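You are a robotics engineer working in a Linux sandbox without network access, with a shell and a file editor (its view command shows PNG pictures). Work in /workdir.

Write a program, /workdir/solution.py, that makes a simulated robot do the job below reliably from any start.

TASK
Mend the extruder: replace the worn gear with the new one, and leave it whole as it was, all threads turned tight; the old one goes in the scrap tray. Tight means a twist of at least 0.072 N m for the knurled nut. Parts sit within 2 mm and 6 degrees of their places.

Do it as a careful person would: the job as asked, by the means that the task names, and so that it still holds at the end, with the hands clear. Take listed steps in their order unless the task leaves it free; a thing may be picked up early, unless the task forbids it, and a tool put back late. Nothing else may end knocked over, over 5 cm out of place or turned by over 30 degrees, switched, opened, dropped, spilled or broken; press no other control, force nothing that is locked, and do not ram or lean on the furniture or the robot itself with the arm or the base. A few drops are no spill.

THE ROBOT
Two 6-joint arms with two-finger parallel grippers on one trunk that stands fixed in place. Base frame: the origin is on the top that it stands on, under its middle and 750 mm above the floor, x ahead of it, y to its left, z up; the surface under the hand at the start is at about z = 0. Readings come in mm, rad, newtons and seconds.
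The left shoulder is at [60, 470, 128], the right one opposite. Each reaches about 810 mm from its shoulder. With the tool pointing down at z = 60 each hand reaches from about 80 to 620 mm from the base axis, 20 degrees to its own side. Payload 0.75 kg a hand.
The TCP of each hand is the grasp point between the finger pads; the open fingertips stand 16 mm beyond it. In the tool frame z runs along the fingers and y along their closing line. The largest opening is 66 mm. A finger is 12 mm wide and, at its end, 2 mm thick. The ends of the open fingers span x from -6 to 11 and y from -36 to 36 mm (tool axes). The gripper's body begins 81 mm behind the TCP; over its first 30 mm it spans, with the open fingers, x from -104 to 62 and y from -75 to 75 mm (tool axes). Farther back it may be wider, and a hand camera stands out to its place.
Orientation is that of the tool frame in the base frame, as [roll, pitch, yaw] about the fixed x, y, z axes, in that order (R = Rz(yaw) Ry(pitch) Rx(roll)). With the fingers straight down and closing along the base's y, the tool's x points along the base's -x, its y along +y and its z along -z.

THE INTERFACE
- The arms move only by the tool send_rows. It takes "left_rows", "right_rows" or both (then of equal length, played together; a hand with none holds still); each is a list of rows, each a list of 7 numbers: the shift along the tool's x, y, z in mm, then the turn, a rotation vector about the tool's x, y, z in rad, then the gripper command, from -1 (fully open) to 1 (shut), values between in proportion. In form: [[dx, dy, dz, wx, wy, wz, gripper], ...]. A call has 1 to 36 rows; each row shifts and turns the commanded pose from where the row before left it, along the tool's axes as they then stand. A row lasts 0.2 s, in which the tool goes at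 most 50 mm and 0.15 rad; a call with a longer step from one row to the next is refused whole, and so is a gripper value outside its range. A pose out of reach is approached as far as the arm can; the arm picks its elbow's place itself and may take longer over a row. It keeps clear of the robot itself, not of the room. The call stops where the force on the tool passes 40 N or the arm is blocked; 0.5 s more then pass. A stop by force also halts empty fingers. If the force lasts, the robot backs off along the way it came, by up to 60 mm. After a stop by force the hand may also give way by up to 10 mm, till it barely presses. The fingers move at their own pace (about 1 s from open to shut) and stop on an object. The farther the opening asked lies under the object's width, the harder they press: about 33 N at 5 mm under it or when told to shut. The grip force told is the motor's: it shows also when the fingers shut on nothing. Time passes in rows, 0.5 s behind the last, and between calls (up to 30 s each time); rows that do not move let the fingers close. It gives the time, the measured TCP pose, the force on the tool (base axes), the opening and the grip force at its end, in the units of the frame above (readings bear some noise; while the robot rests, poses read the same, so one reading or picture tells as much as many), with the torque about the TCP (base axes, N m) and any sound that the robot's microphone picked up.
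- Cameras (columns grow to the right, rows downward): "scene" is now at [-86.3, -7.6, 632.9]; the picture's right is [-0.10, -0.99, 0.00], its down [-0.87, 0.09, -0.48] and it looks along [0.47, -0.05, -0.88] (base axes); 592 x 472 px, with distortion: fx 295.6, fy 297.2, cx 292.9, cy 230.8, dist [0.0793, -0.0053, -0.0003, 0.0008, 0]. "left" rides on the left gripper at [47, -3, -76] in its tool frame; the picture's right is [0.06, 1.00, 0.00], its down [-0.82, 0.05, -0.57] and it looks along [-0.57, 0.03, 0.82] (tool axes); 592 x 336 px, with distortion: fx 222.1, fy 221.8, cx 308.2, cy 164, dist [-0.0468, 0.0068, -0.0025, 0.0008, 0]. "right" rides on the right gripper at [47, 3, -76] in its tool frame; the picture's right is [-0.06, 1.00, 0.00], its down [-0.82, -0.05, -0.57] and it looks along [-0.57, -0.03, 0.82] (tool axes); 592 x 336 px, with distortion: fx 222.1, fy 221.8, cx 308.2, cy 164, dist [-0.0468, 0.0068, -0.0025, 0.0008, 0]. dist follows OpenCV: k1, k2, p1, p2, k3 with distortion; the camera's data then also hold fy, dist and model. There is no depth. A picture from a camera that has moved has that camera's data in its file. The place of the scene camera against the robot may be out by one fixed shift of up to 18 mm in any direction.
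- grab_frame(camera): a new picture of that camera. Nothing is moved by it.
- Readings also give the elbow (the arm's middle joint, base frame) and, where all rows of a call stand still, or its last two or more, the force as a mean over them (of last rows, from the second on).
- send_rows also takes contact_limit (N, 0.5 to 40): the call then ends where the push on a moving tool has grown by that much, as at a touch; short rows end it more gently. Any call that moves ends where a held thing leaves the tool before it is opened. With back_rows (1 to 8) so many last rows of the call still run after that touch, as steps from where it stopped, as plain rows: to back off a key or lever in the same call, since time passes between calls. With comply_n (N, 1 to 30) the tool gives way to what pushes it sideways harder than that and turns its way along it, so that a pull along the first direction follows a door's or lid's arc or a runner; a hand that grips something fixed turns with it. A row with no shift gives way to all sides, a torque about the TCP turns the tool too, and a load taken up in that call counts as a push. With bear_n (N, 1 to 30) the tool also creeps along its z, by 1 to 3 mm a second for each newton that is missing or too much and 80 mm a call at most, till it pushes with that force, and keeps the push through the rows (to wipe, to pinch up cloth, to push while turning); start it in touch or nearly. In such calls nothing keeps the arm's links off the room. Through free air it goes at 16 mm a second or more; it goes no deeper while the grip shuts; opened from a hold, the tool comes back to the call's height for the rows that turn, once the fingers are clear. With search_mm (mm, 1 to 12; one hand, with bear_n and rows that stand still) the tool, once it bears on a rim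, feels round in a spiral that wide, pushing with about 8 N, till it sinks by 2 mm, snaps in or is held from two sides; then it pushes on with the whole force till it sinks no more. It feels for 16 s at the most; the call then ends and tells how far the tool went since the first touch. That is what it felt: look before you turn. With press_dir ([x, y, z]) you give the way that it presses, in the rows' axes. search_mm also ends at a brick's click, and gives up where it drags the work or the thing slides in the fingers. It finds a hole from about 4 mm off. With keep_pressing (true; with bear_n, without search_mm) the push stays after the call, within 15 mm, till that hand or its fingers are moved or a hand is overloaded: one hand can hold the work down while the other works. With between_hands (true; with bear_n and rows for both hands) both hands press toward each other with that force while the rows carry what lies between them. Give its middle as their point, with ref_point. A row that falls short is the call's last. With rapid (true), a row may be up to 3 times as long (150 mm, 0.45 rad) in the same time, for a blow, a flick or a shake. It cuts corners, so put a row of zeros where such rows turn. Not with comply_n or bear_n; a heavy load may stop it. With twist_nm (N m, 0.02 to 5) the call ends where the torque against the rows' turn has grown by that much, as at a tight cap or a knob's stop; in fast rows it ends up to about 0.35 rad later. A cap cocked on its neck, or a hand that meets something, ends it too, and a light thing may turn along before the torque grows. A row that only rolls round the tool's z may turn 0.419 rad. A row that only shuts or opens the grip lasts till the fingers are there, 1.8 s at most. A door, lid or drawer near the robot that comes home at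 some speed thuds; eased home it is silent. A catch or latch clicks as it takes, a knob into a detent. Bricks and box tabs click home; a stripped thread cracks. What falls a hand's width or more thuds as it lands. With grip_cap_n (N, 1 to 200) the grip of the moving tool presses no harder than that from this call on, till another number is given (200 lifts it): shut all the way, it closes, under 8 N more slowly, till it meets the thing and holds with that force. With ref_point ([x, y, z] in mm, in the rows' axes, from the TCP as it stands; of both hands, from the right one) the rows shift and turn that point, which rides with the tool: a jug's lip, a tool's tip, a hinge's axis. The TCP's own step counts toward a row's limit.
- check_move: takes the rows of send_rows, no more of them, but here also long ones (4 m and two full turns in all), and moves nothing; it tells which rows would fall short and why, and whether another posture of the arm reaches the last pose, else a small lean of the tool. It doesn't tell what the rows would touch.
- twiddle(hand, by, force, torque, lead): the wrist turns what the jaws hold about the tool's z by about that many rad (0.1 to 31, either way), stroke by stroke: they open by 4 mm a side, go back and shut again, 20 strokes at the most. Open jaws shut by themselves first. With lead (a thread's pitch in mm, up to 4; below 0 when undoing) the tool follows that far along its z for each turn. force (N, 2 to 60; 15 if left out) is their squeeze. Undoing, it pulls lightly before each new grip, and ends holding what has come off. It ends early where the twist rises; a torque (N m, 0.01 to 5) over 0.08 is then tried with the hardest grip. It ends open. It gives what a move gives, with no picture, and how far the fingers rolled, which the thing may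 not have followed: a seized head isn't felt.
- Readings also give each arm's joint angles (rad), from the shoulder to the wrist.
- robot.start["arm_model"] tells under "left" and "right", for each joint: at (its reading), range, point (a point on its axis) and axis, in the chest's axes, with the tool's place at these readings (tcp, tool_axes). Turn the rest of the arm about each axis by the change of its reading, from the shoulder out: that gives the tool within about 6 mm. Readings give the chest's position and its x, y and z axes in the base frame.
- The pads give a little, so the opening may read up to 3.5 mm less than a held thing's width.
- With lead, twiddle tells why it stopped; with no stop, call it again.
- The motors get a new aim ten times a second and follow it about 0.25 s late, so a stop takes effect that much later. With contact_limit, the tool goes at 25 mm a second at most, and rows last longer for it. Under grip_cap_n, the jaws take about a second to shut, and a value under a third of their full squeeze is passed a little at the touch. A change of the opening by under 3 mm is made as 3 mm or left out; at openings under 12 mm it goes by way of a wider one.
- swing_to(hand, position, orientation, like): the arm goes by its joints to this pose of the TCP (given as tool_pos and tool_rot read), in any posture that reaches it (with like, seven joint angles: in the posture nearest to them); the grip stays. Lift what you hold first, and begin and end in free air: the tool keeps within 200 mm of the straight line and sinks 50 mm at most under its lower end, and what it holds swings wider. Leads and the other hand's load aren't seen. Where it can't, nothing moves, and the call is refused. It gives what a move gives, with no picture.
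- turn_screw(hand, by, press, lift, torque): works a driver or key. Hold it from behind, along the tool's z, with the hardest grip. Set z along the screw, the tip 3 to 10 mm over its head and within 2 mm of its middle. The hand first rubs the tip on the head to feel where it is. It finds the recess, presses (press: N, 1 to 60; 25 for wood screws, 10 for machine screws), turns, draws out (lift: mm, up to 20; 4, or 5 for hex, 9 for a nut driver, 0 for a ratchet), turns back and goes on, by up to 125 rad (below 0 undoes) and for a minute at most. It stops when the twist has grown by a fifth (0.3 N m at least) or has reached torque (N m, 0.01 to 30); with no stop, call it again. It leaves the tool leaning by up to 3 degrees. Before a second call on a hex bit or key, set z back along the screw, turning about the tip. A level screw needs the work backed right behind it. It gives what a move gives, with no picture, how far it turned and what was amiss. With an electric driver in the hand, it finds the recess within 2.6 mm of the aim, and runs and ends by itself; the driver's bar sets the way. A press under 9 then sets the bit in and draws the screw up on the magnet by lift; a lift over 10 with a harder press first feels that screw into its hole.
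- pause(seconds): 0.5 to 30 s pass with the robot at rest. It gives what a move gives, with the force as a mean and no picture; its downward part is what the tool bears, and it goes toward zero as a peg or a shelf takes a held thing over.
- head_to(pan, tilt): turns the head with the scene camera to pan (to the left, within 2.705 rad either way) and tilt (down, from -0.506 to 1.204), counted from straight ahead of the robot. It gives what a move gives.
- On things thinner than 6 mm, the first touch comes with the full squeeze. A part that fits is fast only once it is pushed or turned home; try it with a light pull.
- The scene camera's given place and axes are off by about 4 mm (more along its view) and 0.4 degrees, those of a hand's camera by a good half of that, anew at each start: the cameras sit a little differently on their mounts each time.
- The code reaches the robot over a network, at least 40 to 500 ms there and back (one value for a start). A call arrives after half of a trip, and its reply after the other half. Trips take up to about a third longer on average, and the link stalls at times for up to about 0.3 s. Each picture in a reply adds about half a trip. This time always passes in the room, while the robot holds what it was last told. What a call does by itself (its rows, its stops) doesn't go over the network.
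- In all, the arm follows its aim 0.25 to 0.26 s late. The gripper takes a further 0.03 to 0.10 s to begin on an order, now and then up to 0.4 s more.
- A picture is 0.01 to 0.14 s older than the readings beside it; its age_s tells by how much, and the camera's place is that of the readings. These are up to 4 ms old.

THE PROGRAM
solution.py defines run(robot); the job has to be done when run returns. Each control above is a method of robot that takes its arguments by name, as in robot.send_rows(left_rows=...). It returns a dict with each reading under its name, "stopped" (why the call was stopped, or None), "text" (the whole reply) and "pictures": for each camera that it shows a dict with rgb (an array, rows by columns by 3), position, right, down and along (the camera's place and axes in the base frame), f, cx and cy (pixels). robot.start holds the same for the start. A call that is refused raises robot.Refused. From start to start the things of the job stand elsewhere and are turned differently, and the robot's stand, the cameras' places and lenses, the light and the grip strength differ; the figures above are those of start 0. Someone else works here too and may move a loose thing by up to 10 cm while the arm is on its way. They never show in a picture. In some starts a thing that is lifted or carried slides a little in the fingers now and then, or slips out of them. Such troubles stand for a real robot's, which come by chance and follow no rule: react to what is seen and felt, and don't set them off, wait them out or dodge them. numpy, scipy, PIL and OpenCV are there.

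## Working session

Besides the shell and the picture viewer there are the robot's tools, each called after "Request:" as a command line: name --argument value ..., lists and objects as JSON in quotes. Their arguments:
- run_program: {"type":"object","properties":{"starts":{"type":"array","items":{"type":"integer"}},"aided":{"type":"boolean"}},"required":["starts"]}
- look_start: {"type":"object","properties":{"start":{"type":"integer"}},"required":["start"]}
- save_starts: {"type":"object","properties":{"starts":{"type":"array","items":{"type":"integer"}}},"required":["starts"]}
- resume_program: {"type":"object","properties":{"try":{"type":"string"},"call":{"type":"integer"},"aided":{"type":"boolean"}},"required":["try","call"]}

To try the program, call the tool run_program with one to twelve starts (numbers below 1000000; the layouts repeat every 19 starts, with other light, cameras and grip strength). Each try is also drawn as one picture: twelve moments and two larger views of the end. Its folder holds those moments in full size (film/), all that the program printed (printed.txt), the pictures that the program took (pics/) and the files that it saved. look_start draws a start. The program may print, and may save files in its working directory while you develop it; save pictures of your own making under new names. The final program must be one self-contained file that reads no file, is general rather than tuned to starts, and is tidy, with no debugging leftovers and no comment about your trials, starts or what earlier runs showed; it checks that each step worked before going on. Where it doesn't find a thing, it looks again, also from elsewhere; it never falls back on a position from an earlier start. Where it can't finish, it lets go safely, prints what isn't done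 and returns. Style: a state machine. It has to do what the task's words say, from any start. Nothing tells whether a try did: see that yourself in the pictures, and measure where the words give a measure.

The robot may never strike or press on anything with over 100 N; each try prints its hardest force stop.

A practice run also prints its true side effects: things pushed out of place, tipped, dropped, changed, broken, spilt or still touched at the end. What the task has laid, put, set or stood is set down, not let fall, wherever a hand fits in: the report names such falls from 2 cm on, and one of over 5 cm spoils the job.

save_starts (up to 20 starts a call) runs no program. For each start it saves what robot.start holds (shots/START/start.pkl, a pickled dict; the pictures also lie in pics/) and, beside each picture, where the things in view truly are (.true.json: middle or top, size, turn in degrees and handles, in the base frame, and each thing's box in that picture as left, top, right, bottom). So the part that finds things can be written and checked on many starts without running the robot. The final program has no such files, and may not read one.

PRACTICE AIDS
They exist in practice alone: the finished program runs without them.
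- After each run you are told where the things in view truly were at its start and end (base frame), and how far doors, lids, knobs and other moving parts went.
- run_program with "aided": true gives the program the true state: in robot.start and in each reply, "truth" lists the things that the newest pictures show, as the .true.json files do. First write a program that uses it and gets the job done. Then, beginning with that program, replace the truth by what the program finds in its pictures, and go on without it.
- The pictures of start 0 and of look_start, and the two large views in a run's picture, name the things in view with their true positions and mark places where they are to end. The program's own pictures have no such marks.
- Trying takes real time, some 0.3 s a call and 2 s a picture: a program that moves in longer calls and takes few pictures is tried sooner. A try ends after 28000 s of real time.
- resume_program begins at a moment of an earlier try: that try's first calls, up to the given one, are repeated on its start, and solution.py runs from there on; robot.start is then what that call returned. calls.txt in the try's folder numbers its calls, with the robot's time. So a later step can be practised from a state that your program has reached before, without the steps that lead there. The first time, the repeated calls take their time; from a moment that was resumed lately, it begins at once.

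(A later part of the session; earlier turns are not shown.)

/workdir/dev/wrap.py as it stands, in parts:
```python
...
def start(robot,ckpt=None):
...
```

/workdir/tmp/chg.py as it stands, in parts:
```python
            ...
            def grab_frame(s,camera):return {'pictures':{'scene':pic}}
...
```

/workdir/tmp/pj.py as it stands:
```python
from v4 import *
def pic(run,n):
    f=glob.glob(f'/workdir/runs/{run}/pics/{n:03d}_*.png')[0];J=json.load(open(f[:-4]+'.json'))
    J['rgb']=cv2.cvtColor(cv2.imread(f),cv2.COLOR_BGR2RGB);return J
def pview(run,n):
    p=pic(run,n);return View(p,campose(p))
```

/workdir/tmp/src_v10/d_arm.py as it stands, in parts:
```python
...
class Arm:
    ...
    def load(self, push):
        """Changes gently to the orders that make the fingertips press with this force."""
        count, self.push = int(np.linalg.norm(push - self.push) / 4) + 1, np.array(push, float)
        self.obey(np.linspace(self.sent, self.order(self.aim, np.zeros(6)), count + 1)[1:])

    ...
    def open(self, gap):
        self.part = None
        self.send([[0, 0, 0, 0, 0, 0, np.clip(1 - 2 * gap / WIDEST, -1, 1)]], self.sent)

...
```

```bash
cd /workdir; cmp solution.py tmp/solution_052.py && echo same052; ls runs/052_start131; tail -60 runs/052_start131/calls.txt | cut -c1-230
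```

```text
same052
calls.txt
film
film.png
pics
printed.txt
solution.py
804 1093.7 s grab_frame
805 1095.4 s send_rows
806 1096.5 s send_rows
807 1097.7 s send_rows
808 1101.1 s send_rows
809 1102.4 s send_rows
810 1103.6 s send_rows
811 1104.7 s send_rows
812 1105.9 s send_rows
813 1107.1 s send_rows
814 1109.4 s send_rows
815 1114.0 s send_rows
816 1115.0 s send_rows
817 1115.7 s send_rows
818 1116.8 s pause
819 1116.8 s grab_frame
820 1118.5 s send_rows
821 1119.7 s send_rows
822 1123.2 s send_rows
823 1124.5 s send_rows
824 1125.7 s send_rows
825 1126.8 s send_rows
826 1128.4 s send_rows
827 1140.8 s send_rows
828 1141.7 s send_rows
829 1142.6 s send_rows
830 1143.7 s pause
831 1143.7 s grab_frame
832 1145.4 s send_rows
833 1148.9 s send_rows
834 1150.2 s send_rows
835 1151.4 s send_rows
836 1152.6 s send_rows
837 1154.1 s send_rows
838 1158.3 s send_rows
839 1160.0 s pause
840 1160.9 s send_rows
841 1161.7 s send_rows
842 1162.8 s pause
843 1162.8 s grab_frame
844 1164.5 s send_rows
845 1165.4 s send_rows
846 1167.0 s pause
847 1168.0 s send_rows
848 1169.6 s pause
849 1170.6 s send_rows
850 1172.1 s pause
851 1173.2 s send_rows
852 1174.8 s pause
853 1175.9 s send_rows
854 1177.5 s pause
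855 1178.5 s send_rows
856 1180.0 s pause
857 1181.0 s send_rows
858 1182.6 s pause
859 1183.6 s send_rows
860 1185.3 s pause
861 1186.3 s send_rows
862 1187.9 s pause
863 1192.7 s send_rows
```

View /workdir/runs/052_start131/film.png

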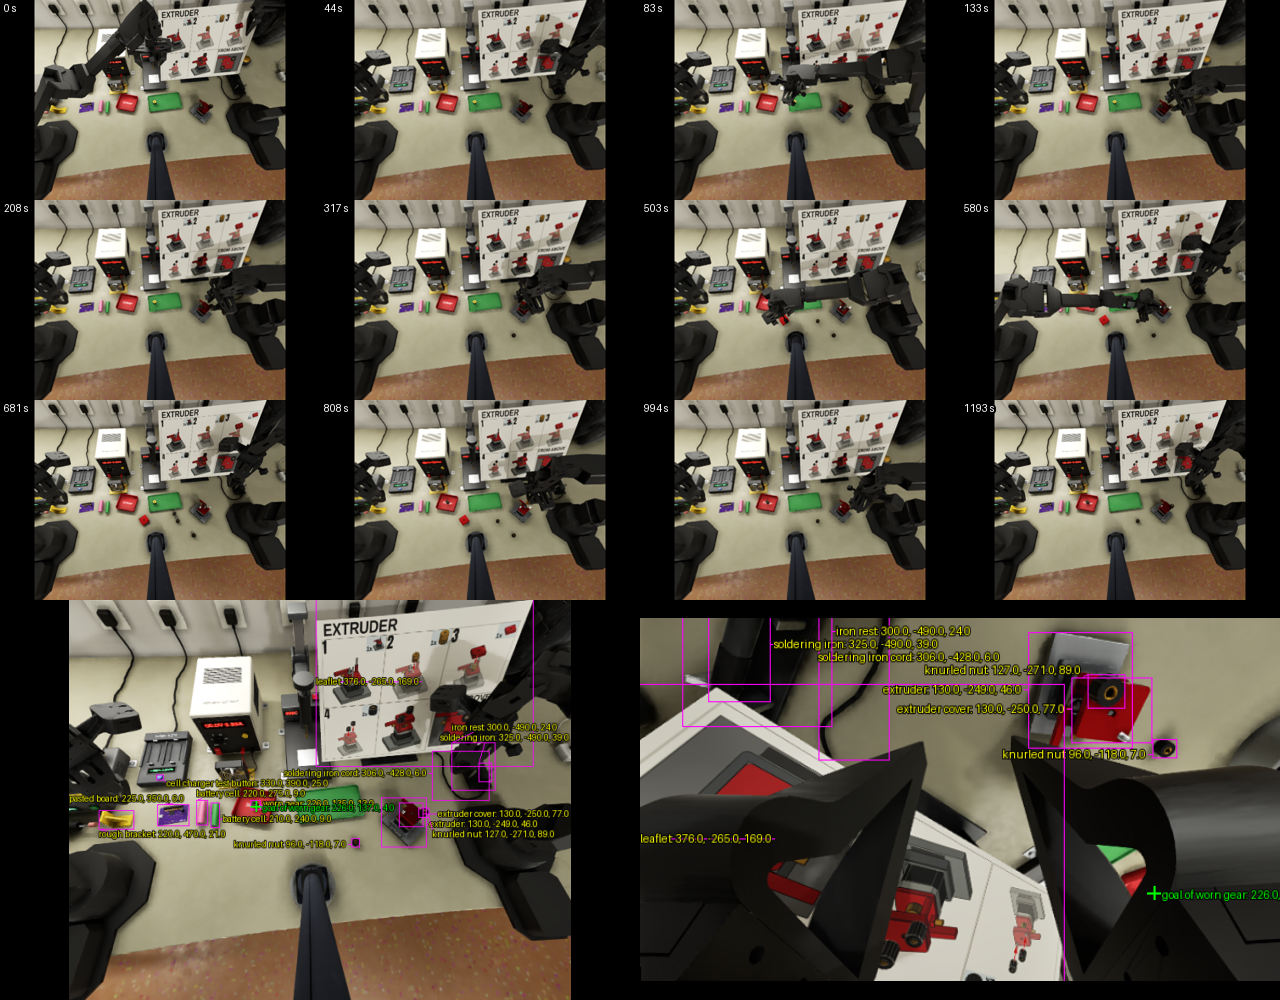

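```bash
cd /workdir; cat tmp/tr47.py; cat tmp/pv.py; ls runs/052_start131/pics | tail -30; python3 tmp/tr47.py 052_start131 0 2000 2>&1 | tail -25
```

```text
from pj import *
import re
run=sys.argv[1];lo,hi=int(sys.argv[2]),int(sys.argv[3])
N=sorted((int(re.match(r'\d+',os.path.basename(f))[0]),f[-9:-4].strip('_')) for f in glob.glob(f'/workdir/runs/{run}/pics/*.png'))
for n,c in N:
    if lo<=n<=hi:
        p=pic(run,n);print(n,c[0],*np.round(p['position']).astype(int),end=' | ')
print()
# contact sheet of a run's own pictures: RUN cols scale names...
import sys,cv2,numpy as np,glob
run=sys.argv[1];n=int(sys.argv[2]);k=float(sys.argv[3]);ims=[]
for a in sys.argv[4:]:
    f=glob.glob(f'/workdir/runs/{run}/pics/{int(a):03d}_*.png')[0];im=cv2.imread(f)[:336]
    im=cv2.resize(im,None,fx=k,fy=k,interpolation=cv2.INTER_AREA if k<1 else cv2.INTER_CUBIC);cv2.putText(im,f.split('/')[-1][:-4],(4,14),0,.5,(0,255,255),1,cv2.LINE_AA);ims.append(im)
while len(ims)%n:ims.append(ims[0]*0)
cv2.imwrite('a.png',np.vstack([np.hstack(ims[i:i+n]) for i in range(0,len(ims),n)]))
699_right.json
699_right.png
724_right.json
724_right.png
728_right.json
728_right.png
760_right.json
760_right.png
776_right.json
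776_right.png
780_right.json
780_right.png
792_right.json
792_right.png
814_right.json
814_right.png
825_right.json
825_right.png
837_right.json
837_right.png
847_right.json
847_right.png
858_right.json
858_right.png
874_right.json
874_right.png
886_right.json
886_right.png
899_right.json
899_right.png
0 l -88 -8 632 | 0 r -88 -8 632 | 0 s -88 -8 632 | 6 s -88 -8 632 | 7 s -88 -8 632 | 10 r 97 -317 239 | 14 r 116 -292 210 | 17 r 71 -235 214 | 21 r 95 -224 212 | 24 r 89 -296 217 | 28 r 92 -334 220 | 31 r 134 -303 209 | 35 r 190 -271 212 | 38 s -88 -8 632 | 42 l 283 196 232 | 45 l 252 172 201 | 49 l 274 112 204 | 52 l 256 116 201 | 56 l 279 179 205 | 59 l 276 203 212 | 63 l 246 186 201 | 66 l 187 192 201 | 71 s -88 -8 632 | 74 r 189 -105 207 | 78 r 187 -50 129 | 80 s -88 -8 632 | 85 r 126 -220 204 | 98 r 160 -230 184 | 109 r 160 -231 185 | 123 r 159 -230 185 | 138 r 159 -231 185 | 152 r 159 -231 186 | 166 r 160 -230 187 | 184 r 166 -238 225 | 197 r 60 -204 124 | 211 s -88 -8 632 | 215 r 129 -176 207 | 226 r 164 -186 183 | 239 r 162 -186 184 | 252 r 163 -187 184 | 264 r 162 -186 184 | 275 r 163 -186 186 | 286 r 163 -186 187 | 302 r 163 -186 223 | 317 r 86 -160 123 | 329 s -88 -8 632 | 333 r 91 -274 211 | 351 r 58 -283 123 | 374 r 173 -232 258 | 377 s -88 -8 632 | 381 r 76 31 131 | 400 s -88 -8 632 | 403 l 71 41 212 | 406 l 87 30 127 | 409 l 98 95 128 | 413 l 153 18 123 | 418 r 112 -287 222 | 420 s -88 -8 632 | 425 l 147 -63 172 | 452 r 126 -196 213 | 486 r 83 -31 114 | 503 l 82 -26 136 | 506 l 180 -9 133 | 516 r 96 -273 239 | 521 s -88 -8 632 | 524 r 104 -135 208 | 527 r 101 -140 131 | 529 s -88 -8 632 | 533 r 102 -140 132 | 549 r 81 -28 122 | 567 l 82 -26 136 | 580 l 275 147 166 | 583 l 275 148 134 | 599 r 184 -48 132 | 616 r 132 -286 229 | 620 r 133 -290 191 | 631 r 133 -287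 190 | 673 r 131 -287 189 | 699 r 85 28 106 | 724 r 92 -267 220 | 728 r 96 -271 191 | 760 r -19 -209 125 | 776 r 157 -224 221 | 780 r 158 -233 196 | 792 r 157 -232 196 | 814 r 125 -220 186 | 825 r 127 -219 185 | 837 r 126 -220 185 | 847 r 127 -221 183 | 858 r 126 -222 184 | 874 r 127 -222 182 | 886 r 127 -223 183 | 899 r 179 -278 174 | 
```

```bash
cd /workdir; sed -n 515,915p dev/job.py
```

```text
        fits = [view.fit(solids, view.snap(solids, guess, radius), STANDING)[0] for view in views]
        likeness, edges = np.array([view.likeness(solids, T) for view, T in zip(views, fits)]).T
        middles, surplus = [app(T, solids[0].corners.mean(0)) for T in fits], np.maximum(likeness - least + 0.2, 0)
        first = (surplus * edges).argmax()
        surplus *= [apart(middle, middles[first]) < 5 for middle in middles]
        if surplus.mean() > 0.2 and surplus @ edges > most and is_possible(middles[first]):
            best, most = fits[first], surplus @ edges
    return best
# ---------------------------------------------------------------- the arms

JOINTS = [0, 1, 3, 4, 5, 6]                         # the six that move, among the seven readings
STIFFNESS = np.array([47, 265, 227, 45, 80, 10.4])      # N m / rad
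TRAIL = np.array([4.5, 9, 8.5, 2.5, 2.5, 5]) / 1000     # how far friction holds each joint back, 320 mm out
WRIST_RANGE = 2.95
EASY_JOINTS = np.array([[-2.9, -1.6, 0.4, -1.3, 0.5, -2.8], [2.9, 1.05, 2.8, 1.3, 2.0, 2.8]])
REACH = 560                                         # from the shoulder's axis, with the fingers down
STRETCH = 595                                       # from the shoulder to the wrist
MAST = np.array([15, 0])
WRIST = np.array([0, 0, -200])
PAD = np.array([0, 0, 11])                          # where the fingertips hold, in the tool frame
HARD, FIRM, SOFT = 200, 20, 12                      # caps on the grip, N
LIGHT, BLOCKED = 7, 18                              # force readings that tell a touch, and an obstacle, from friction
WIDEST = 66
ALL_ROUND = np.arange(24) * np.pi / 12
LEANS = np.radians([-30, 0, 38])                    # how the hand can lean with its fingertips on the bench
MOST_ROWS = 36
REST = 3                                            # rows after which the joints have stopped creeping
CRUISE = 135                                        # a TCP height at which a held part clears the extruder
CARRY = 62                                          # and one at which it clears the trays and the loose parts
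LANE = 170                                          # how far ahead a hand can turn between the mast and the back row

# A finger's outline as its hand's camera sees it, from the root over the tip; y counts from the pad.
FINGER = np.array([[17.87, 24.7, -34.5], [8.6, 0.23, 16], [-1.37, -0.1, 15.07], [-27.15, 7.1, -54.2]])
FINGER_HULL = np.array([[9.5, -1, 18], [-4, -1, 18], [-31, -1, -60], [20, -1, -55], [9.5, 3, 18], [20, 40, -55]])
BOTH_FINGERS = np.vstack([(FINGER_HULL + [0, 8, 0]) * [1, side, 1] for side in (1, -1)])

# The gripper's body is a cross of rail, bracket and camera: its corners in the tool frame.
BODY = np.array([[-104, -20, -81], [-104, 20, -81], [-30, 75, -81], [30, 75, -81], [62, 20, -65], [62, -20, -65],
                 [30, -75, -81], [-30, -75, -81]])


def hand_hulls(narrow, wide):
    """The space that the hand takes as it comes with a wide gap and shuts to a narrow one, in the tool frame."""
    sections = (16, (-1.5, 9), 2.5), (-55, (-28, 21), 35), (-150, (-28, 21), 35)
    finger = np.array([[x, y, z] for z, ends, thickness in sections for x in ends
                       for y in (narrow / 2, wide / 2 + thickness)])
    return [Hull(finger), Hull(finger * [1, -1, 1]), Hull(np.vstack([BODY, BODY - [0, 0, 100]]))]


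def back_limit(y, z):
    """How far ahead the air is free: the leaflet on the right leans away, the equipment beside it stands upright."""
    return BACK_ROW + np.clip(0.58 * (z - 85), 0, 30 + 3 * max(-50 - y, 0))


def hand(p, heading):
    """The tool pointing down at p, with its camera looking along the heading."""
    return pose(turn([0, 0, heading]) @ np.diag([-1.0, 1, -1]), p)


def leaning(p, heading, lean):
    """The tool with its fingertips at p, swung up from pointing down toward the heading."""
    T = hand([0, 0, 0], heading) @ pose(turn([0, -lean, 0]))
    return pose(T[:3, :3], p - app(T, PAD + [3.6, 0, 0]))


class Chain:
    """The kinematics of an arm."""

    def __init__(self, model, chest):
        self.zero = np.array(model['at'])[JOINTS]
        self.points = np.array(model['point'])[JOINTS] + chest
        self.axes = unit(np.array(model['axis'])[JOINTS])
        self.home = pose(turn(rotvec(np.array(model['tool_axes']).T)), np.array(model['tcp']) + chest)

    def links(self, q):
        T, points, axes = np.eye(4), [], []
        for point, axis, R in zip(self.points, self.axes, turn(self.axes * (q - self.zero)[:, None])):
            points.append(app(T, point))
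            axes.append(T[:3, :3] @ axis)
            T = T @ pose(R, point - R @ point)
        return T @ self.home, np.array(points), np.array(axes)

    def tool(self, q):
        return self.links(q)[0]

    def solve(self, target, q):
        for _ in range(40):
            T, points, axes = self.links(q)
            error = np.r_[target[:3, 3] - T[:3, 3], 200 * rotvec(target[:3, :3] @ T[:3, :3].T)]
            if np.abs(error).max() < 1e-3:
                return q
            J = np.c_[np.cross(axes, T[:3, 3] - points), 200 * axes].T
            step = np.linalg.solve(J.T @ J + np.eye(6), J.T @ error)
            q = q + step * min(1, 0.5 / np.abs(step).max())
        raise Trouble('a pose is out of reach')


class Arm:
    """An arm with its hand and camera.

    The true joint angles are the readings plus offset, which a survey finds. The joints are soft:
    each order leads the aim by the droop, by the friction and by what a wanted push takes.
    """

    def __init__(self, robot, side):
        self.robot, self.side = robot, side
        self.sign = 1 if side == 'left' else -1
        self.chain = Chain(robot.start['arm_model'][side], robot.start['chest position'])
        self.shoulder = self.chain.points[1]
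        self.posts = {'mast': (MAST, 32, np.inf), 'foot': (self.shoulder, 80, np.inf)}
        self.offset, self.droop = np.zeros(6), np.zeros(6)
        mount = turn(np.radians([-26.89, -28.51, 90.23]))
        if side == 'left':
            mount = np.diag([1, -1, 1]) @ mount @ np.diag([-1, 1, 1])
        self.eye = pose(mount, [47, -2.8 * self.sign, -76.1])
        self.balance, self.surveyed = None, False
        self.command, self.part, self.hold, self.sounds = -1.0, None, None, ''
        self.other = None
        self.start_anew(robot.start)

    def start_anew(self, reply):
        """At the start and after any stop, an arm aims at the place where it is."""
        self.read(reply)
        self.aim, self.sent, self.push = self.q, self.q, np.zeros(3)

    def read(self, reply):
        def value(name):
            return reply[f'{self.side}_{name}']

        reading = pose(Rotation.from_euler('xyz', value('tool_rot')).as_matrix(), value('tool_pos'))
        self.q = self.chain.solve(reading, np.array(value('joint angles'))[JOINTS])
        self.gap, self.force = value('finger_gap'), np.array(value('contact_force'))
        self.sounds += str(reply.get('heard') or '')

    def tool(self):
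        return self.chain.tool(self.q + self.offset)

    def aimed(self):
        return self.chain.tool(self.aim + self.offset)

    # ---- room

    def bearing(self, p):
        return np.arctan2(p[1] - self.shoulder[1], p[0] - self.shoulder[0])

    def unwound(self, T):
        """The tool's heading, counted on from the one at which the wrist is in the middle of its range."""
        middle = self.bearing(T[:3, 3])
        return middle + wrap(yaw_of(T) - middle)

    def reaches(self, p):
        return 170 < apart(p, self.shoulder) < REACH

    def room(self, T, snug=False):
        """How far the hand and the forearm stay from the back row and the posts, and the wrist from its stops.

        A snug pose may come close to the extruder; the caller checks that against its true shape.
        """
        def clearance(outline, post):
            return -cv2.pointPolygonTest(np.float32(outline)[:, :2].copy(), (float(post[0]), float(post[1])), True)

        corners, wrist = app(T, BODY), app(T, WRIST)
        if np.linalg.norm(wrist - self.shoulder) > STRETCH:
            return -100
        back = min(back_limit(y, z) - x for x, y, z in (*corners, wrist + [45, 0, 0]))
        posts = [clearance(corners, post) - radius for name, (post, radius, height) in self.posts.items()
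                 if corners[:, 2].min() < height and not (snug and name == 'extruder')]
        forearm = clearance([T[:3, 3], wrist, self.shoulder, wrist], MAST) - 65
        stops = 300 * (WRIST_RANGE - abs(self.unwound(T) - self.bearing(T[:3, 3])))
        return min(back, forearm, stops, *posts)

    def slack(self, T):
        """How far the joints stay from their ends and from stretching out in a leaning pose, as mm at the hand."""
        if T[2, 2] < -0.98:
            return np.inf
        bearing = self.bearing(T[:3, 3])
        waist, wrist = -self.sign * np.array([bearing, bearing - self.unwound(T)])
        try:
            q = self.chain.solve(T, np.array([waist, 0.3, 1.5, 0, 1.3, wrist]))
        except Trouble:
            return -np.inf
        return 200 * np.minimum(q - EASY_JOINTS[0], EASY_JOINTS[1] - q).min()

    def ease(self, T, snug=False):
        room = self.room(T, snug)
        return room if room < 0 else min(room, self.slack(T))

    def winding(self, T):
        return abs(self.unwound(T) - self.unwound(self.aimed()))

    def merit(self, T):
        """The best tool pose is one with ample room that takes little turning."""
        return min(self.ease(T), 35) - 2 * self.winding(T)

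    def best(self, poses):
        return max(poses, key=self.merit)

    def facing(self, p):
        """The tool pointing down at p, in the best heading."""
        return self.best([hand(p, heading) for heading in ALL_ROUND])

    def sweep(self, p, longest=22):
        """The lowest heading and the length of the longest stroke at p that has room."""
        middle = self.bearing(p)
        headings = middle + np.arange(-11, 12) * np.pi / 12.5
        rooms = np.array([min(self.room(hand(p, heading)), 25) for heading in headings])

        def merit(ends):
            first, last = ends
            return rooms[first:last + 1].min() + 1.5 * (last - first) - 0.05 * abs(first + last - 22)

        spans = [(first, first + steps) for steps in range(6, longest + 1) for first in range(len(headings) - steps)]
        first, last = max(spans, key=merit)
        return headings[first], headings[last] - headings[first]

    # ---- moves

    def send(self, rows, order, **options):
        """Plays rows that lead to the joint order. True if a twist that was asked for has ended them."""
        rows = [[float(value) for value in row] for row in rows]
        reply = self.robot.send_rows(**{f'{self.side}_rows': rows}, **options)
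        self.read(reply)
        self.sent, self.command, stop = order, rows[-1][6], reply['stopped']
        if 'out of reach' in reply['text'] and np.abs(self.q - order).max() > 0.08:
            stop = 'it fell short'
        if stop:
            reply = self.robot.pause(seconds=1)
            self.start_anew(reply)
            self.other.start_anew(reply)
        if self.has_lost_part():
            raise Slipped(f'the {self.part.name} has slipped out')
        if stop and not ('twist_nm' in options and 'torque grew' in stop):
            raise Trouble(f'the {self.side} arm was stopped: {stop}')
        return bool(stop)

    def has_lost_part(self):
        return self.part is not None and self.gap < self.part.width - 8

    def order(self, aim, way, lead=1):
        """The joint order that brings the joints to aim, each from the side that way tells."""
        T, points, axes = self.chain.links(aim + self.offset)
        trail = TRAIL * [1, apart(points[4], self.shoulder) / 320, 1, 1, 1, 1]
        torques = np.cross(axes, app(T, PAD) - points) @ self.push / 1000
        return aim - self.droop + lead * trail * np.clip(way / 0.001, -1, 1) + torques / STIFFNESS

    def obey(self, orders):
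        """Sends joint orders, with as many rows for each as its step takes."""
        steps = [self.sent]
        for order in orders:
            step = inv(self.chain.tool(steps[-1])) @ self.chain.tool(order)
            count = int(max(np.linalg.norm(step[:3, 3]) / 45, np.linalg.norm(rotvec(step[:3, :3])) / 0.14,
                            np.abs(order - steps[-1]).max() / 0.3)) + 1
            steps += list(np.linspace(steps[-1], order, count + 1)[1:])
        for first in range(0, len(steps) - 1, MOST_ROWS):
            batch = steps[first:first + MOST_ROWS + 1]
            poses = [self.chain.tool(q) for q in batch]
            moves = [inv(a) @ b for a, b in zip(poses, poses[1:])]
            self.send([[*D[:3, 3], *rotvec(D[:3, :3]), self.command] for D in moves], batch[-1])

    def play(self, aims, rest=0):
        orders = [self.order(b, b - a) for a, b in zip([self.aim, *aims], aims)]
        self.aim = aims[-1]
        self.obey(orders + orders[-1:] * rest)

    def poses(self, start, target, pace):
        """Tool poses on the straight way, with the heading turned the way that the wrist can go."""
        a, b = self.unwound(start), self.unwound(target)
        lean = turn([0, 0, -a]) @ start[:3, :3]
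        tip = rotvec(turn([0, 0, -b]) @ target[:3, :3] @ lean.T)
        way = target[:3, 3] - start[:3, 3]
        count = int(np.ceil(max(np.linalg.norm(way) / pace, np.hypot(b - a, np.linalg.norm(tip)) / 0.12, 1)))
        return [pose(turn([0, 0, a + f * (b - a)]) @ turn(f * tip) @ lean, start[:3, 3] + f * way)
                for f in np.arange(1, count + 1) / count]

    def drawn_in(self, T):
        """T, moved level toward the shoulder as far as it takes to keep the elbow bent."""
        x, y, z = app(T, WRIST) - self.shoulder
        excess = max(np.hypot(x, y) - np.sqrt((STRETCH + 5) ** 2 - z ** 2), 0)
        return pose(p=-excess * unit(np.array([x, y, 0]))) @ T

    def line(self, *targets, pace=30):
        """The joint aims that lead straight to each target in turn."""
        start, q, aims = self.aimed(), self.aim + self.offset, []
        for target in targets:
            for T in self.poses(start, target, pace):
                q = self.chain.solve(self.drawn_in(T), q)
                aims.append(q - self.offset)
            start = target
        return aims

    def route(self, target):
        """The joint aims that lead to the target over everything on the bench. A part is carried gently and low."""
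        start, pace = self.aimed(), 15 if self.part else 30
        if apart(start[:3, 3], target[:3, 3]) < 15 and self.winding(target) < 0.2:
            return self.line(target, pace=pace)
        is_low = self.part is not None and max(start[2, 2], target[2, 2]) < -0.98

        def aloft(T):
            p, along = T[:3, 3], T[:3, 2]
            if is_low:
                z = np.clip(CRUISE - 3 * (apart(p, self.posts['extruder'][0]) - 85), CARRY, CRUISE)
                return hand([*p[:2], z], yaw_of(T))
            return hand(p + along * max(CRUISE - p[2], 0) / min(along[2], -0.7), yaw_of(T))

        up, over = aloft(start), aloft(target)
        lane = [hand([LANE, np.clip(T[1, 3], -250, 250), T[2, 3]], yaw_of(T)) for T in (up, over)]
        ways = [[aloft(T) for a, b in zip(way, way[1:]) for T in self.poses(a, b, 0.99 * pace)]
                for way in ([up, over], [up, *lane, over])]
        return self.line(up, *max(ways, key=lambda way: min(10, *map(self.room, way))), target, pace=pace)

    def go(self, *targets, pace=30):
        self.play(self.line(*targets, pace=pace))

    def travel(self, target):
        self.play(self.route(target))

    def rise(self, z):
        T = self.aimed()
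        self.go(shift(z=max(z - T[2, 3], 0)) @ T, pace=15)

    def settle(self, target, within=0.5, pace=10):
        """Brings the fingertips to within so many mm of the target, as a rule. They must be free."""
        droop, lead, miss = self.droop, np.ones(6), np.zeros(6)
        self.play(self.line(target, pace=pace), REST)
        for attempt in range(14):
            error = app(self.tool(), PAD) - app(target, PAD)
            if np.linalg.norm(self.force) > BLOCKED or np.abs(self.droop - droop).max() > 0.06:
                break
            self.droop = self.droop + (self.q - self.aim) * (0.4 if attempt else 0.8)
            if np.hypot(*error[:2]) < within * (1 + attempt / 10) and abs(error[2]) < 2 * within:
                return
            has_overshot = np.sign(miss) * (self.aim - self.q) < -0.003
            miss, lead = self.aim - self.q, lead * (1 - 0.3 * has_overshot)
            self.obey([self.order(self.aim, miss / 2, lead)] * REST)
        if np.linalg.norm(error) > 2 + 2 * within or np.linalg.norm(self.force) > BLOCKED:
            self.droop = droop
            raise Trouble(f'the {self.side} hand does not get to its place')

    def glide(self, dz, step=2.0, limit=LIGHT):
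        """Goes up or down step by step. False if it meets the limit (N) on the way."""
        count = int(np.ceil(abs(dz) / step))
        for _ in range(count):
            self.go(shift(z=dz / count) @ self.aimed(), pace=1.5)
            if -np.sign(dz) * self.force[2] > limit:
                return False
        return True

    def load(self, push):
        """Changes gently to the orders that make the fingertips press with this force."""
        count, self.push = int(np.linalg.norm(push - self.push) / 4) + 1, np.array(push, float)
        self.obey(np.linspace(self.sent, self.order(self.aim, np.zeros(6)), count + 1)[1:])

    def bear(self, force):
        """Makes the fingertips press with this force from where they are."""
        self.aim = self.q
        self.load(force)
        for _ in range(4):
            if np.linalg.norm(force + self.force) > 2.5:
                self.load(self.push + [0.2, 0.2, 0.5] * (force + self.force))

    def relax(self):
        """Takes the strain off the hand where it is."""
        self.aim = self.q
        self.load(np.zeros(3))

    def tug(self, length, rise):
        """A short sharp pull along the fingers, which ends so far up."""
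        order, self.aim = (self.chain.solve(self.chain.tool(q) @ shift(z=-rise), q) for q in (self.sent, self.aim))
        self.send([[0, 0, -length, 0, 0, 0, 1], [0, 0, length - rise, 0, 0, 0, 1]], order, rapid=True)

    def roll(self, angle, pace=0.4, **options):
        """Turns the tool about its axis, clockwise from above."""
        count = int(np.clip(np.ceil(abs(angle) / pace), 1, MOST_ROWS))
        change = np.array([0, 0, 0, 0, 0, angle])
        order = self.chain.solve(self.chain.tool(self.sent) @ upright([0, 0, 0], angle), self.sent + change)
        self.aim = self.aim + change
        return self.send([[0, 0, 0, 0, 0, angle / count, self.command]] * count, order, **options)

    def back_off(self, gap):
        """Opens the fingers to the gap, and draws them back along their length."""
        self.relax()
        self.open(gap)
        self.go(self.aimed() @ shift(z=-15), pace=5)
        self.go(self.aimed() @ shift(z=-35), pace=15)

    # ---- fingers

    def open(self, gap):
        self.part = None
        self.send([[0, 0, 0, 0, 0, 0, np.clip(1 - 2 * gap / WIDEST, -1, 1)]], self.sent)

    def shut(self, width, force=HARD):
        self.send([[0, 0, 0, 0, 0, 0, 1]], self.sent, grip_cap_n=force)
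        if self.gap > width + 0.5:
            self.read(self.robot.pause(seconds=1))
        if not width - 4.5 < self.gap < width + 2:
            raise Trouble(f'the fingers shut to {self.gap:.1f} mm, not {width:.0f} mm')

    # ---- camera

    def look(self):
```

```bash
cd /workdir/tmp; python3 pv.py 052_start131 2 1 858 874 886 899; python3 - <<'E'
import json,numpy as np
for n in (814,825,837,847,858,874,886,899):
    d=json.load(open(f'/workdir/runs/052_start131/pics/{n}_right.json'));print(n,{k:(np.round(v,3).tolist() if not isinstance(v,str) else v) for k,v in d.items() if k in('position','along','right','age_s')})
E
sed -n 770,803p ../runs/052_start131/calls.txt | tr '\n' ';'
```

```text
814 {'position': [125.2, -220.1, 185.7], 'right': [0.998, 0.046, 0.037], 'along': [0.057, -0.591, -0.804], 'age_s': 0.028}
825 {'position': [126.8, -218.7, 185.3], 'right': [0.999, 0.038, 0.032], 'along': [0.048, -0.593, -0.804], 'age_s': 0.041}
837 {'position': [126.2, -219.8, 185.1], 'right': [0.999, 0.039, 0.038], 'along': [0.053, -0.592, -0.804], 'age_s': 0.045}
847 {'position': [126.7, -221.0, 183.1], 'right': [0.999, 0.036, 0.037], 'along': [0.051, -0.592, -0.804], 'age_s': 0.038}
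858 {'position': [126.5, -222.4, 183.8], 'right': [0.998, 0.047, 0.034], 'along': [0.055, -0.59, -0.806], 'age_s': 0.018}
874 {'position': [127.0, -222.0, 182.5], 'right': [0.999, 0.035, 0.039], 'along': [0.052, -0.589, -0.806], 'age_s': 0.04}
886 {'position': [127.4, -222.7, 182.8], 'right': [0.998, 0.042, 0.035], 'along': [0.053, -0.591, -0.805], 'age_s': 0.021}
899 {'position': [178.6, -278.4, 173.5], 'right': [-0.213, -0.977, -0.008], 'along': [-0.545, 0.126, -0.829], 'age_s': 0.024}
770 1035.1 s send_rows;771 1036.2 s pause;772 1036.2 s grab_frame;773 1038.1 s send_rows;774 1041.4 s send_rows;775 1042.8 s send_rows;776 1044.0 s send_rows;777 1045.1 s send_rows;778 1047.1 s send_rows;779 1052.8 s send_rows;780 1053.8 s send_rows;781 1054.5 s send_rows;782 1055.6 s pause;783 1055.7 s grab_frame;784 1057.4 s send_rows;785 1060.7 s send_rows;786 1062.1 s send_rows;787 1063.2 s send_rows;788 1065.4 s send_rows;789 1070.8 s send_rows;790 1072.0 s send_rows;791 1072.9 s send_rows;792 1073.9 s pause;793 1074.0 s grab_frame;794 1075.7 s send_rows;795 1079.1 s send_rows;796 1080.4 s send_rows;797 1081.6 s send_rows;798 1082.7 s send_rows;799 1084.7 s send_rows;800 1090.8 s send_rows;801 1091.8 s send_rows;802 1092.6 s send_rows;803 1093.6 s pause;
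```

View /workdir/tmp/a.png

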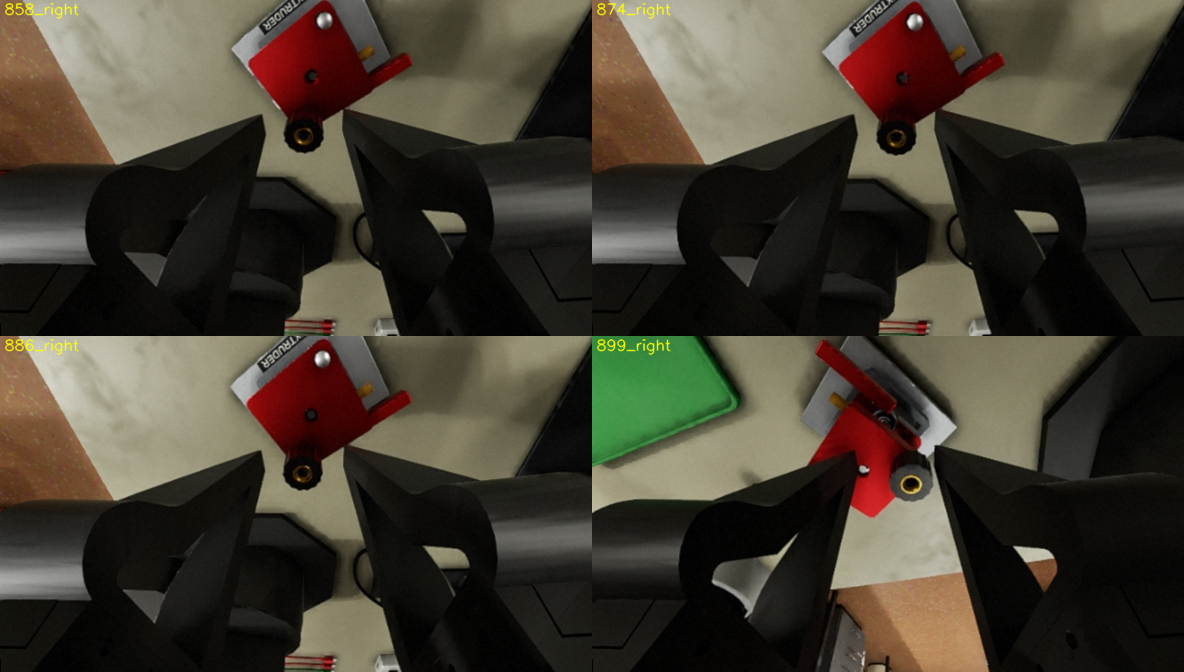

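```bash
cd /workdir; cat > solution.py <<'E'
def run(robot):
    print(robot.start['text'])
    print('----')
    print(robot.pause(seconds=1)['text'])
    print('----')
    print(robot.pause(seconds=1)['text'])
    robot.grab_frame(camera='right');robot.grab_frame(camera='scene')
E
```

```text
(no output)
```

Request:
resume_program --try "052_start131" --call 838

```text
start 131: the program ran to its end; ended at 1162 s after 4 calls; force stops 0; side effects: ex nut1 is still touched; picture: runs/053_start131/film.png
truly, at the start (base frame, mm): extruder middle [129.0, -244.0, 46.0], turned -142.0 degrees; extruder cover middle [129.0, -244.0, 77.0], turned -142.0 degrees; new gear middle [210.0, -11.0, 13.0], turned -88.0 degrees; knurled nut middle [132.0, -222.0, 89.0], turned -142.0 degrees; knurled nut middle [126.0, -266.0, 89.0], turned -142.0 degrees; scrap top [226.0, 137.0, 4.0], turned -107.0 degrees; insert press knob middle [416.0, -20.0, 230.0], slid to -0.0 (shut 0.0, open 75.0); leaflet middle [376.0, -265.0, 169.0], turned -90.0 degrees; bench power supply output button middle [405.0, 148.0, 85.0], slid to -0.0 (shut 0.0, open 3.0); spares tray middle [212.0, -65.0, 5.0], turned -88.0 degrees; soldering iron middle [325.0, -490.0, 39.0], turned -90.0 degrees; scrap tray middle [226.0, 137.0, 10.0], turned -107.0 degrees; test fan middle [319.0, 190.0, 42.0], turned to 0.0 degrees (shut 0.0, open 360.0); soldering iron cord middle [306.0, -428.0, 6.0]; iron rest middle [300.0, -490.0, 24.0], turned -90.0 degrees; bench power supply volts dial middle [399.0, 222.0, 75.0], turned to 0.0 degrees (shut 0.0, open 180.0)
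truly, at the end (base frame, mm): extruder middle [130.0, -250.0, 46.0], turned -145.0 degrees; extruder cover middle [130.0, -250.0, 77.0], turned -145.0 degrees; knurled nut middle [96.0, -118.0, 7.0], turned 113.0 degrees; knurled nut middle [127.0, -271.0, 89.0], turned 173.0 degrees; worn gear middle [226.0, 135.0, 13.0], turned 36.0 degrees; scrap top [226.0, 137.0, 4.0], turned -107.0 degrees; pasted board middle [225.0, 350.0, 6.0], turned -86.0 degrees; battery cell middle [220.0, 275.0, 9.0], turned 0.0 degrees; battery cell middle [210.0, 240.0, 9.0], turned 0.0 degrees; cell charger test button middle [330.0, 390.0, 25.0], slid to -0.0 (shut 0.0, open 3.0); rough bracket middle [220.0, 470.0, 21.0], turned -90.0 degrees; spares tray middle [212.0, -65.0, 5.0], turned -88.0 degrees; leaflet middle [376.0, -265.0, 169.0], turned -90.0 degrees; soldering iron cord middle [306.0, -428.0, 6.0]; test fan middle [319.0, 190.0, 42.0], turned to 0.0 degrees (shut 0.0, open 360.0); reflow hot plate start button middle [252.0, 525.0, 28.0], slid to -0.0 (shut 0.0, open 3.0)
truly, parts that move: insert press knob slides from 0 (shut) to 75 (open) mm: -0 at the start, -0 to -0 on the way, -0 at the end; bench power supply output button slides from 0 (shut) to 3 (open) mm: -0 at the start, -0 to -0 on the way, -0 at the end; test fan turns from 0 (shut) to 360 (open) degrees: 0 at the start, 0 to 0 on the way, 0 at the end; bench power supply volts dial turns from 0 (shut) to 180 (open) degrees: 0 at the start, 0 to 0 on the way, 0 at the end; cell charger test button slides from 0 (shut) to 3 (open) mm: -0 at the start, -0 to -0 on the way, -0 at the end; bench power supply power switch turns from -7 (shut) to 7 (open) degrees: -7 at the start, -7 to -7 on the way, -7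 at the end; reflow hot plate start button slides from 0 (shut) to 3 (open) mm: -0 at the start, -0 to -0 on the way, -0 at the end
ol_rot: [-3.079, -0.01, 2.372]
left_contact_force: [-0.2, 0.5, 0.5]
left_moment: [0.03, 0.0, -0.04]
left_finger_gap: 33.8
left_finger_force: 0.0
left_joint angles: [0.757, -0.604, 0.0, 2.21, 0.063, 1.55, -0.014]
left_elbow: [-27.8, 553.1, 408.9]
right_tool_pos: [132.5, -272.5, 102.6]
right_tool_rot: [3.12, -0.044, -0.153]
right_contact_force: [0.2, -1.3, -0.4]
right_moment: [0.01, -0.04, -0.1]
right_finger_gap: 16.4
right_finger_force: 19.0
right_joint angles: [1.264, -0.391, 0.0, 2.396, -0.052, 1.152, -1.703]
right_elbow: [41.9, -527.0, 428.0]
right joints allow a turn about the tool's z of: [4.712, -1.222]
chest position: [0.0, 0.1, 127.9]
chest axes: [[1.0, 0.0, 0.0], [0.0, 1.0, 0.0], [0.0, 0.0, 1.0]]
head pan, tilt: [-0.108, 1.087]
stopped in row 8 (right hand): the torque grew by the amount asked; the commanded pose is now the measured one
----
time: 1160.0
left_tool_pos: [179.2, 340.0, 199.2]
left_tool_rot: [-3.079, -0.01, 2.372]
left_contact_force: [0.3, -0.1, 0.3]
left_mean force: [-0.2, 0.02, -0.09]
left_moment: [-0.02, 0.01, 0.0]
left_finger_gap: 33.8
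left_finger_force: 0.2
left_joint angles: [0.757, -0.604, 0.0, 2.21, 0.063, 1.55, -0.014]
left_elbow: [-27.8, 553.1, 408.9]
right_tool_pos: [132.5, -272.5, 102.6]
right_tool_rot: [3.121, -0.044, -0.151]
right_contact_force: [-1.0, -1.2, -2.1]
right_mean force: [-0.16, -1.04, -0.45]
right_moment: [0.11, -0.04, 0.0]
right_finger_gap: 16.4
right_finger_force: 19.6
right_joint angles: [1.264, -0.391, 0.0, 2.395, -0.052, 1.152, -1.707]
right_elbow: [42.2, -526.1, 427.9]
chest position: [0.0, 0.1, 127.9]
chest axes: [[1.0, 0.0, 0.0], [0.0, 1.0, 0.0], [0.0, 0.0, 1.0]]
head pan, tilt: [-0.108, 1.087]
----
time: 1161.5
left_tool_pos: [179.2, 340.0, 199.2]
left_tool_rot: [-3.079, -0.01, 2.372]
left_contact_force: [-0.2, -0.5, 0.7]
left_mean force: [-0.22, 0.01, 0.0]
left_moment: [0.03, 0.02, -0.01]
left_finger_gap: 33.8
left_finger_force: 0.1
left_joint angles: [0.757, -0.604, 0.0, 2.21, 0.063, 1.55, -0.014]
left_elbow: [-27.8, 553.1, 408.9]
right_tool_pos: [132.5, -272.5, 102.6]
right_tool_rot: [3.121, -0.044, -0.15]
right_contact_force: [0.4, -2.1, -1.1]
right_mean force: [-0.44, -1.06, -0.54]
right_moment: [0.13, -0.05, -0.03]
right_finger_gap: 16.4
right_finger_force: 19.6
right_joint angles: [1.264, -0.391, 0.0, 2.395, -0.052, 1.152, -1.707]
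right_elbow: [42.2, -526.1, 427.9]
chest position: [0.0, 0.1, 127.9]
chest axes: [[1.0, 0.0, 0.0], [0.0, 1.0, 0.0], [0.0, 0.0, 1.0]]
head pan, tilt: [-0.108, 1.087]
```

```bash
cd /workdir; cat > solution.py <<'E'
def show(r):
    print('\n'.join(l for l in r['text'].split('\n') if not l.startswith(('left', 'chest', 'head'))))
    print('----')
def run(robot):
    show(robot.start)
    show(robot.pause(seconds=1))
    robot.grab_frame(camera='right');robot.grab_frame(camera='scene')
E
```

```text
(no output)
```

Request:
resume_program --try "052_start131" --call 845

```text
start 131: the program ran to its end; ended at 1167 s after 3 calls; force stops 1, the hardest at 48 N; side effects: ex cover is still touched; picture: runs/054_start131/film.png
truly, at the start (base frame, mm): extruder middle [129.0, -244.0, 46.0], turned -142.0 degrees; extruder cover middle [129.0, -244.0, 77.0], turned -142.0 degrees; new gear middle [210.0, -11.0, 13.0], turned -88.0 degrees; knurled nut middle [132.0, -222.0, 89.0], turned -142.0 degrees; knurled nut middle [126.0, -266.0, 89.0], turned -142.0 degrees; scrap top [226.0, 137.0, 4.0], turned -107.0 degrees; insert press knob middle [416.0, -20.0, 230.0], slid to -0.0 (shut 0.0, open 75.0); leaflet middle [376.0, -265.0, 169.0], turned -90.0 degrees; bench power supply output button middle [405.0, 148.0, 85.0], slid to -0.0 (shut 0.0, open 3.0); spares tray middle [212.0, -65.0, 5.0], turned -88.0 degrees; soldering iron middle [325.0, -490.0, 39.0], turned -90.0 degrees; scrap tray middle [226.0, 137.0, 10.0], turned -107.0 degrees; test fan middle [319.0, 190.0, 42.0], turned to 0.0 degrees (shut 0.0, open 360.0); soldering iron cord middle [306.0, -428.0, 6.0]; iron rest middle [300.0, -490.0, 24.0], turned -90.0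 degrees; bench power supply volts dial middle [399.0, 222.0, 75.0], turned to 0.0 degrees (shut 0.0, open 180.0)
truly, at the end (base frame, mm): extruder middle [130.0, -250.0, 46.0], turned -145.0 degrees; extruder cover middle [130.0, -250.0, 77.0], turned -145.0 degrees; knurled nut middle [96.0, -118.0, 7.0], turned 113.0 degrees; knurled nut middle [127.0, -271.0, 89.0], turned 173.0 degrees; worn gear middle [226.0, 135.0, 13.0], turned 36.0 degrees; scrap top [226.0, 137.0, 4.0], turned -107.0 degrees; pasted board middle [225.0, 350.0, 6.0], turned -86.0 degrees; battery cell middle [220.0, 275.0, 9.0], turned 0.0 degrees; battery cell middle [210.0, 240.0, 9.0], turned 0.0 degrees; cell charger test button middle [330.0, 390.0, 25.0], slid to -0.0 (shut 0.0, open 3.0); rough bracket middle [220.0, 470.0, 21.0], turned -90.0 degrees; spares tray middle [212.0, -65.0, 5.0], turned -88.0 degrees; leaflet middle [376.0, -265.0, 169.0], turned -90.0 degrees; soldering iron cord middle [306.0, -428.0, 6.0]; test fan middle [319.0, 190.0, 42.0], turned to 0.0 degrees (shut 0.0, open 360.0); reflow hot plate start button middle [252.0, 525.0, 28.0], slid to -0.0 (shut 0.0, open 3.0)
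truly, parts that move: insert press knob slides from 0 (shut) to 75 (open) mm: -0 at the start, -0 to -0 on the way, -0 at the end; bench power supply output button slides from 0 (shut) to 3 (open) mm: -0 at the start, -0 to -0 on the way, -0 at the end; test fan turns from 0 (shut) to 360 (open) degrees: 0 at the start, 0 to 0 on the way, 0 at the end; bench power supply volts dial turns from 0 (shut) to 180 (open) degrees: 0 at the start, 0 to 0 on the way, 0 at the end; cell charger test button slides from 0 (shut) to 3 (open) mm: -0 at the start, -0 to -0 on the way, -0 at the end; reflow hot plate start button slides from 0 (shut) to 3 (open) mm: -0 at the start, -0 to -0 on the way, -0 at the end
time: 1165.4
right_tool_pos: [134.4, -267.5, 96.3]
right_tool_rot: [-3.118, -0.014, -0.155]
right_contact_force: [-1.0, -4.6, 4.8]
right_moment: [0.14, -0.02, -0.02]
right_finger_gap: 35.0
right_finger_force: 0.1
right_joint angles: [1.227, -0.389, 0.0, 2.417, -0.01, 1.087, -1.754]
right_elbow: [39.9, -526.0, 428.0]
right joints allow a turn about the tool's z of: [4.712, -1.222]
stops so far: 1, the hardest at 48 N
stopped in row 1 (right hand): the force on the tool passed its limit at 48 N (the readings are from after the stop); the commanded pose is now the measured one
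----
time: 1167.0
right_tool_pos: [135.4, -266.8, 96.6]
right_tool_rot: [-3.113, -0.019, -0.156]
right_contact_force: [0.8, 0.2, 0.8]
right_mean force: [-0.08, -1.04, 1.75]
right_moment: [-0.03, 0.08, 0.02]
right_finger_gap: 32.0
right_finger_force: 0.0
right_joint angles: [1.229, -0.389, 0.0, 2.417, -0.016, 1.082, -1.752]
right_elbow: [40.0, -525.1, 428.1]
stops so far: 1, the hardest at 48 N
----
```

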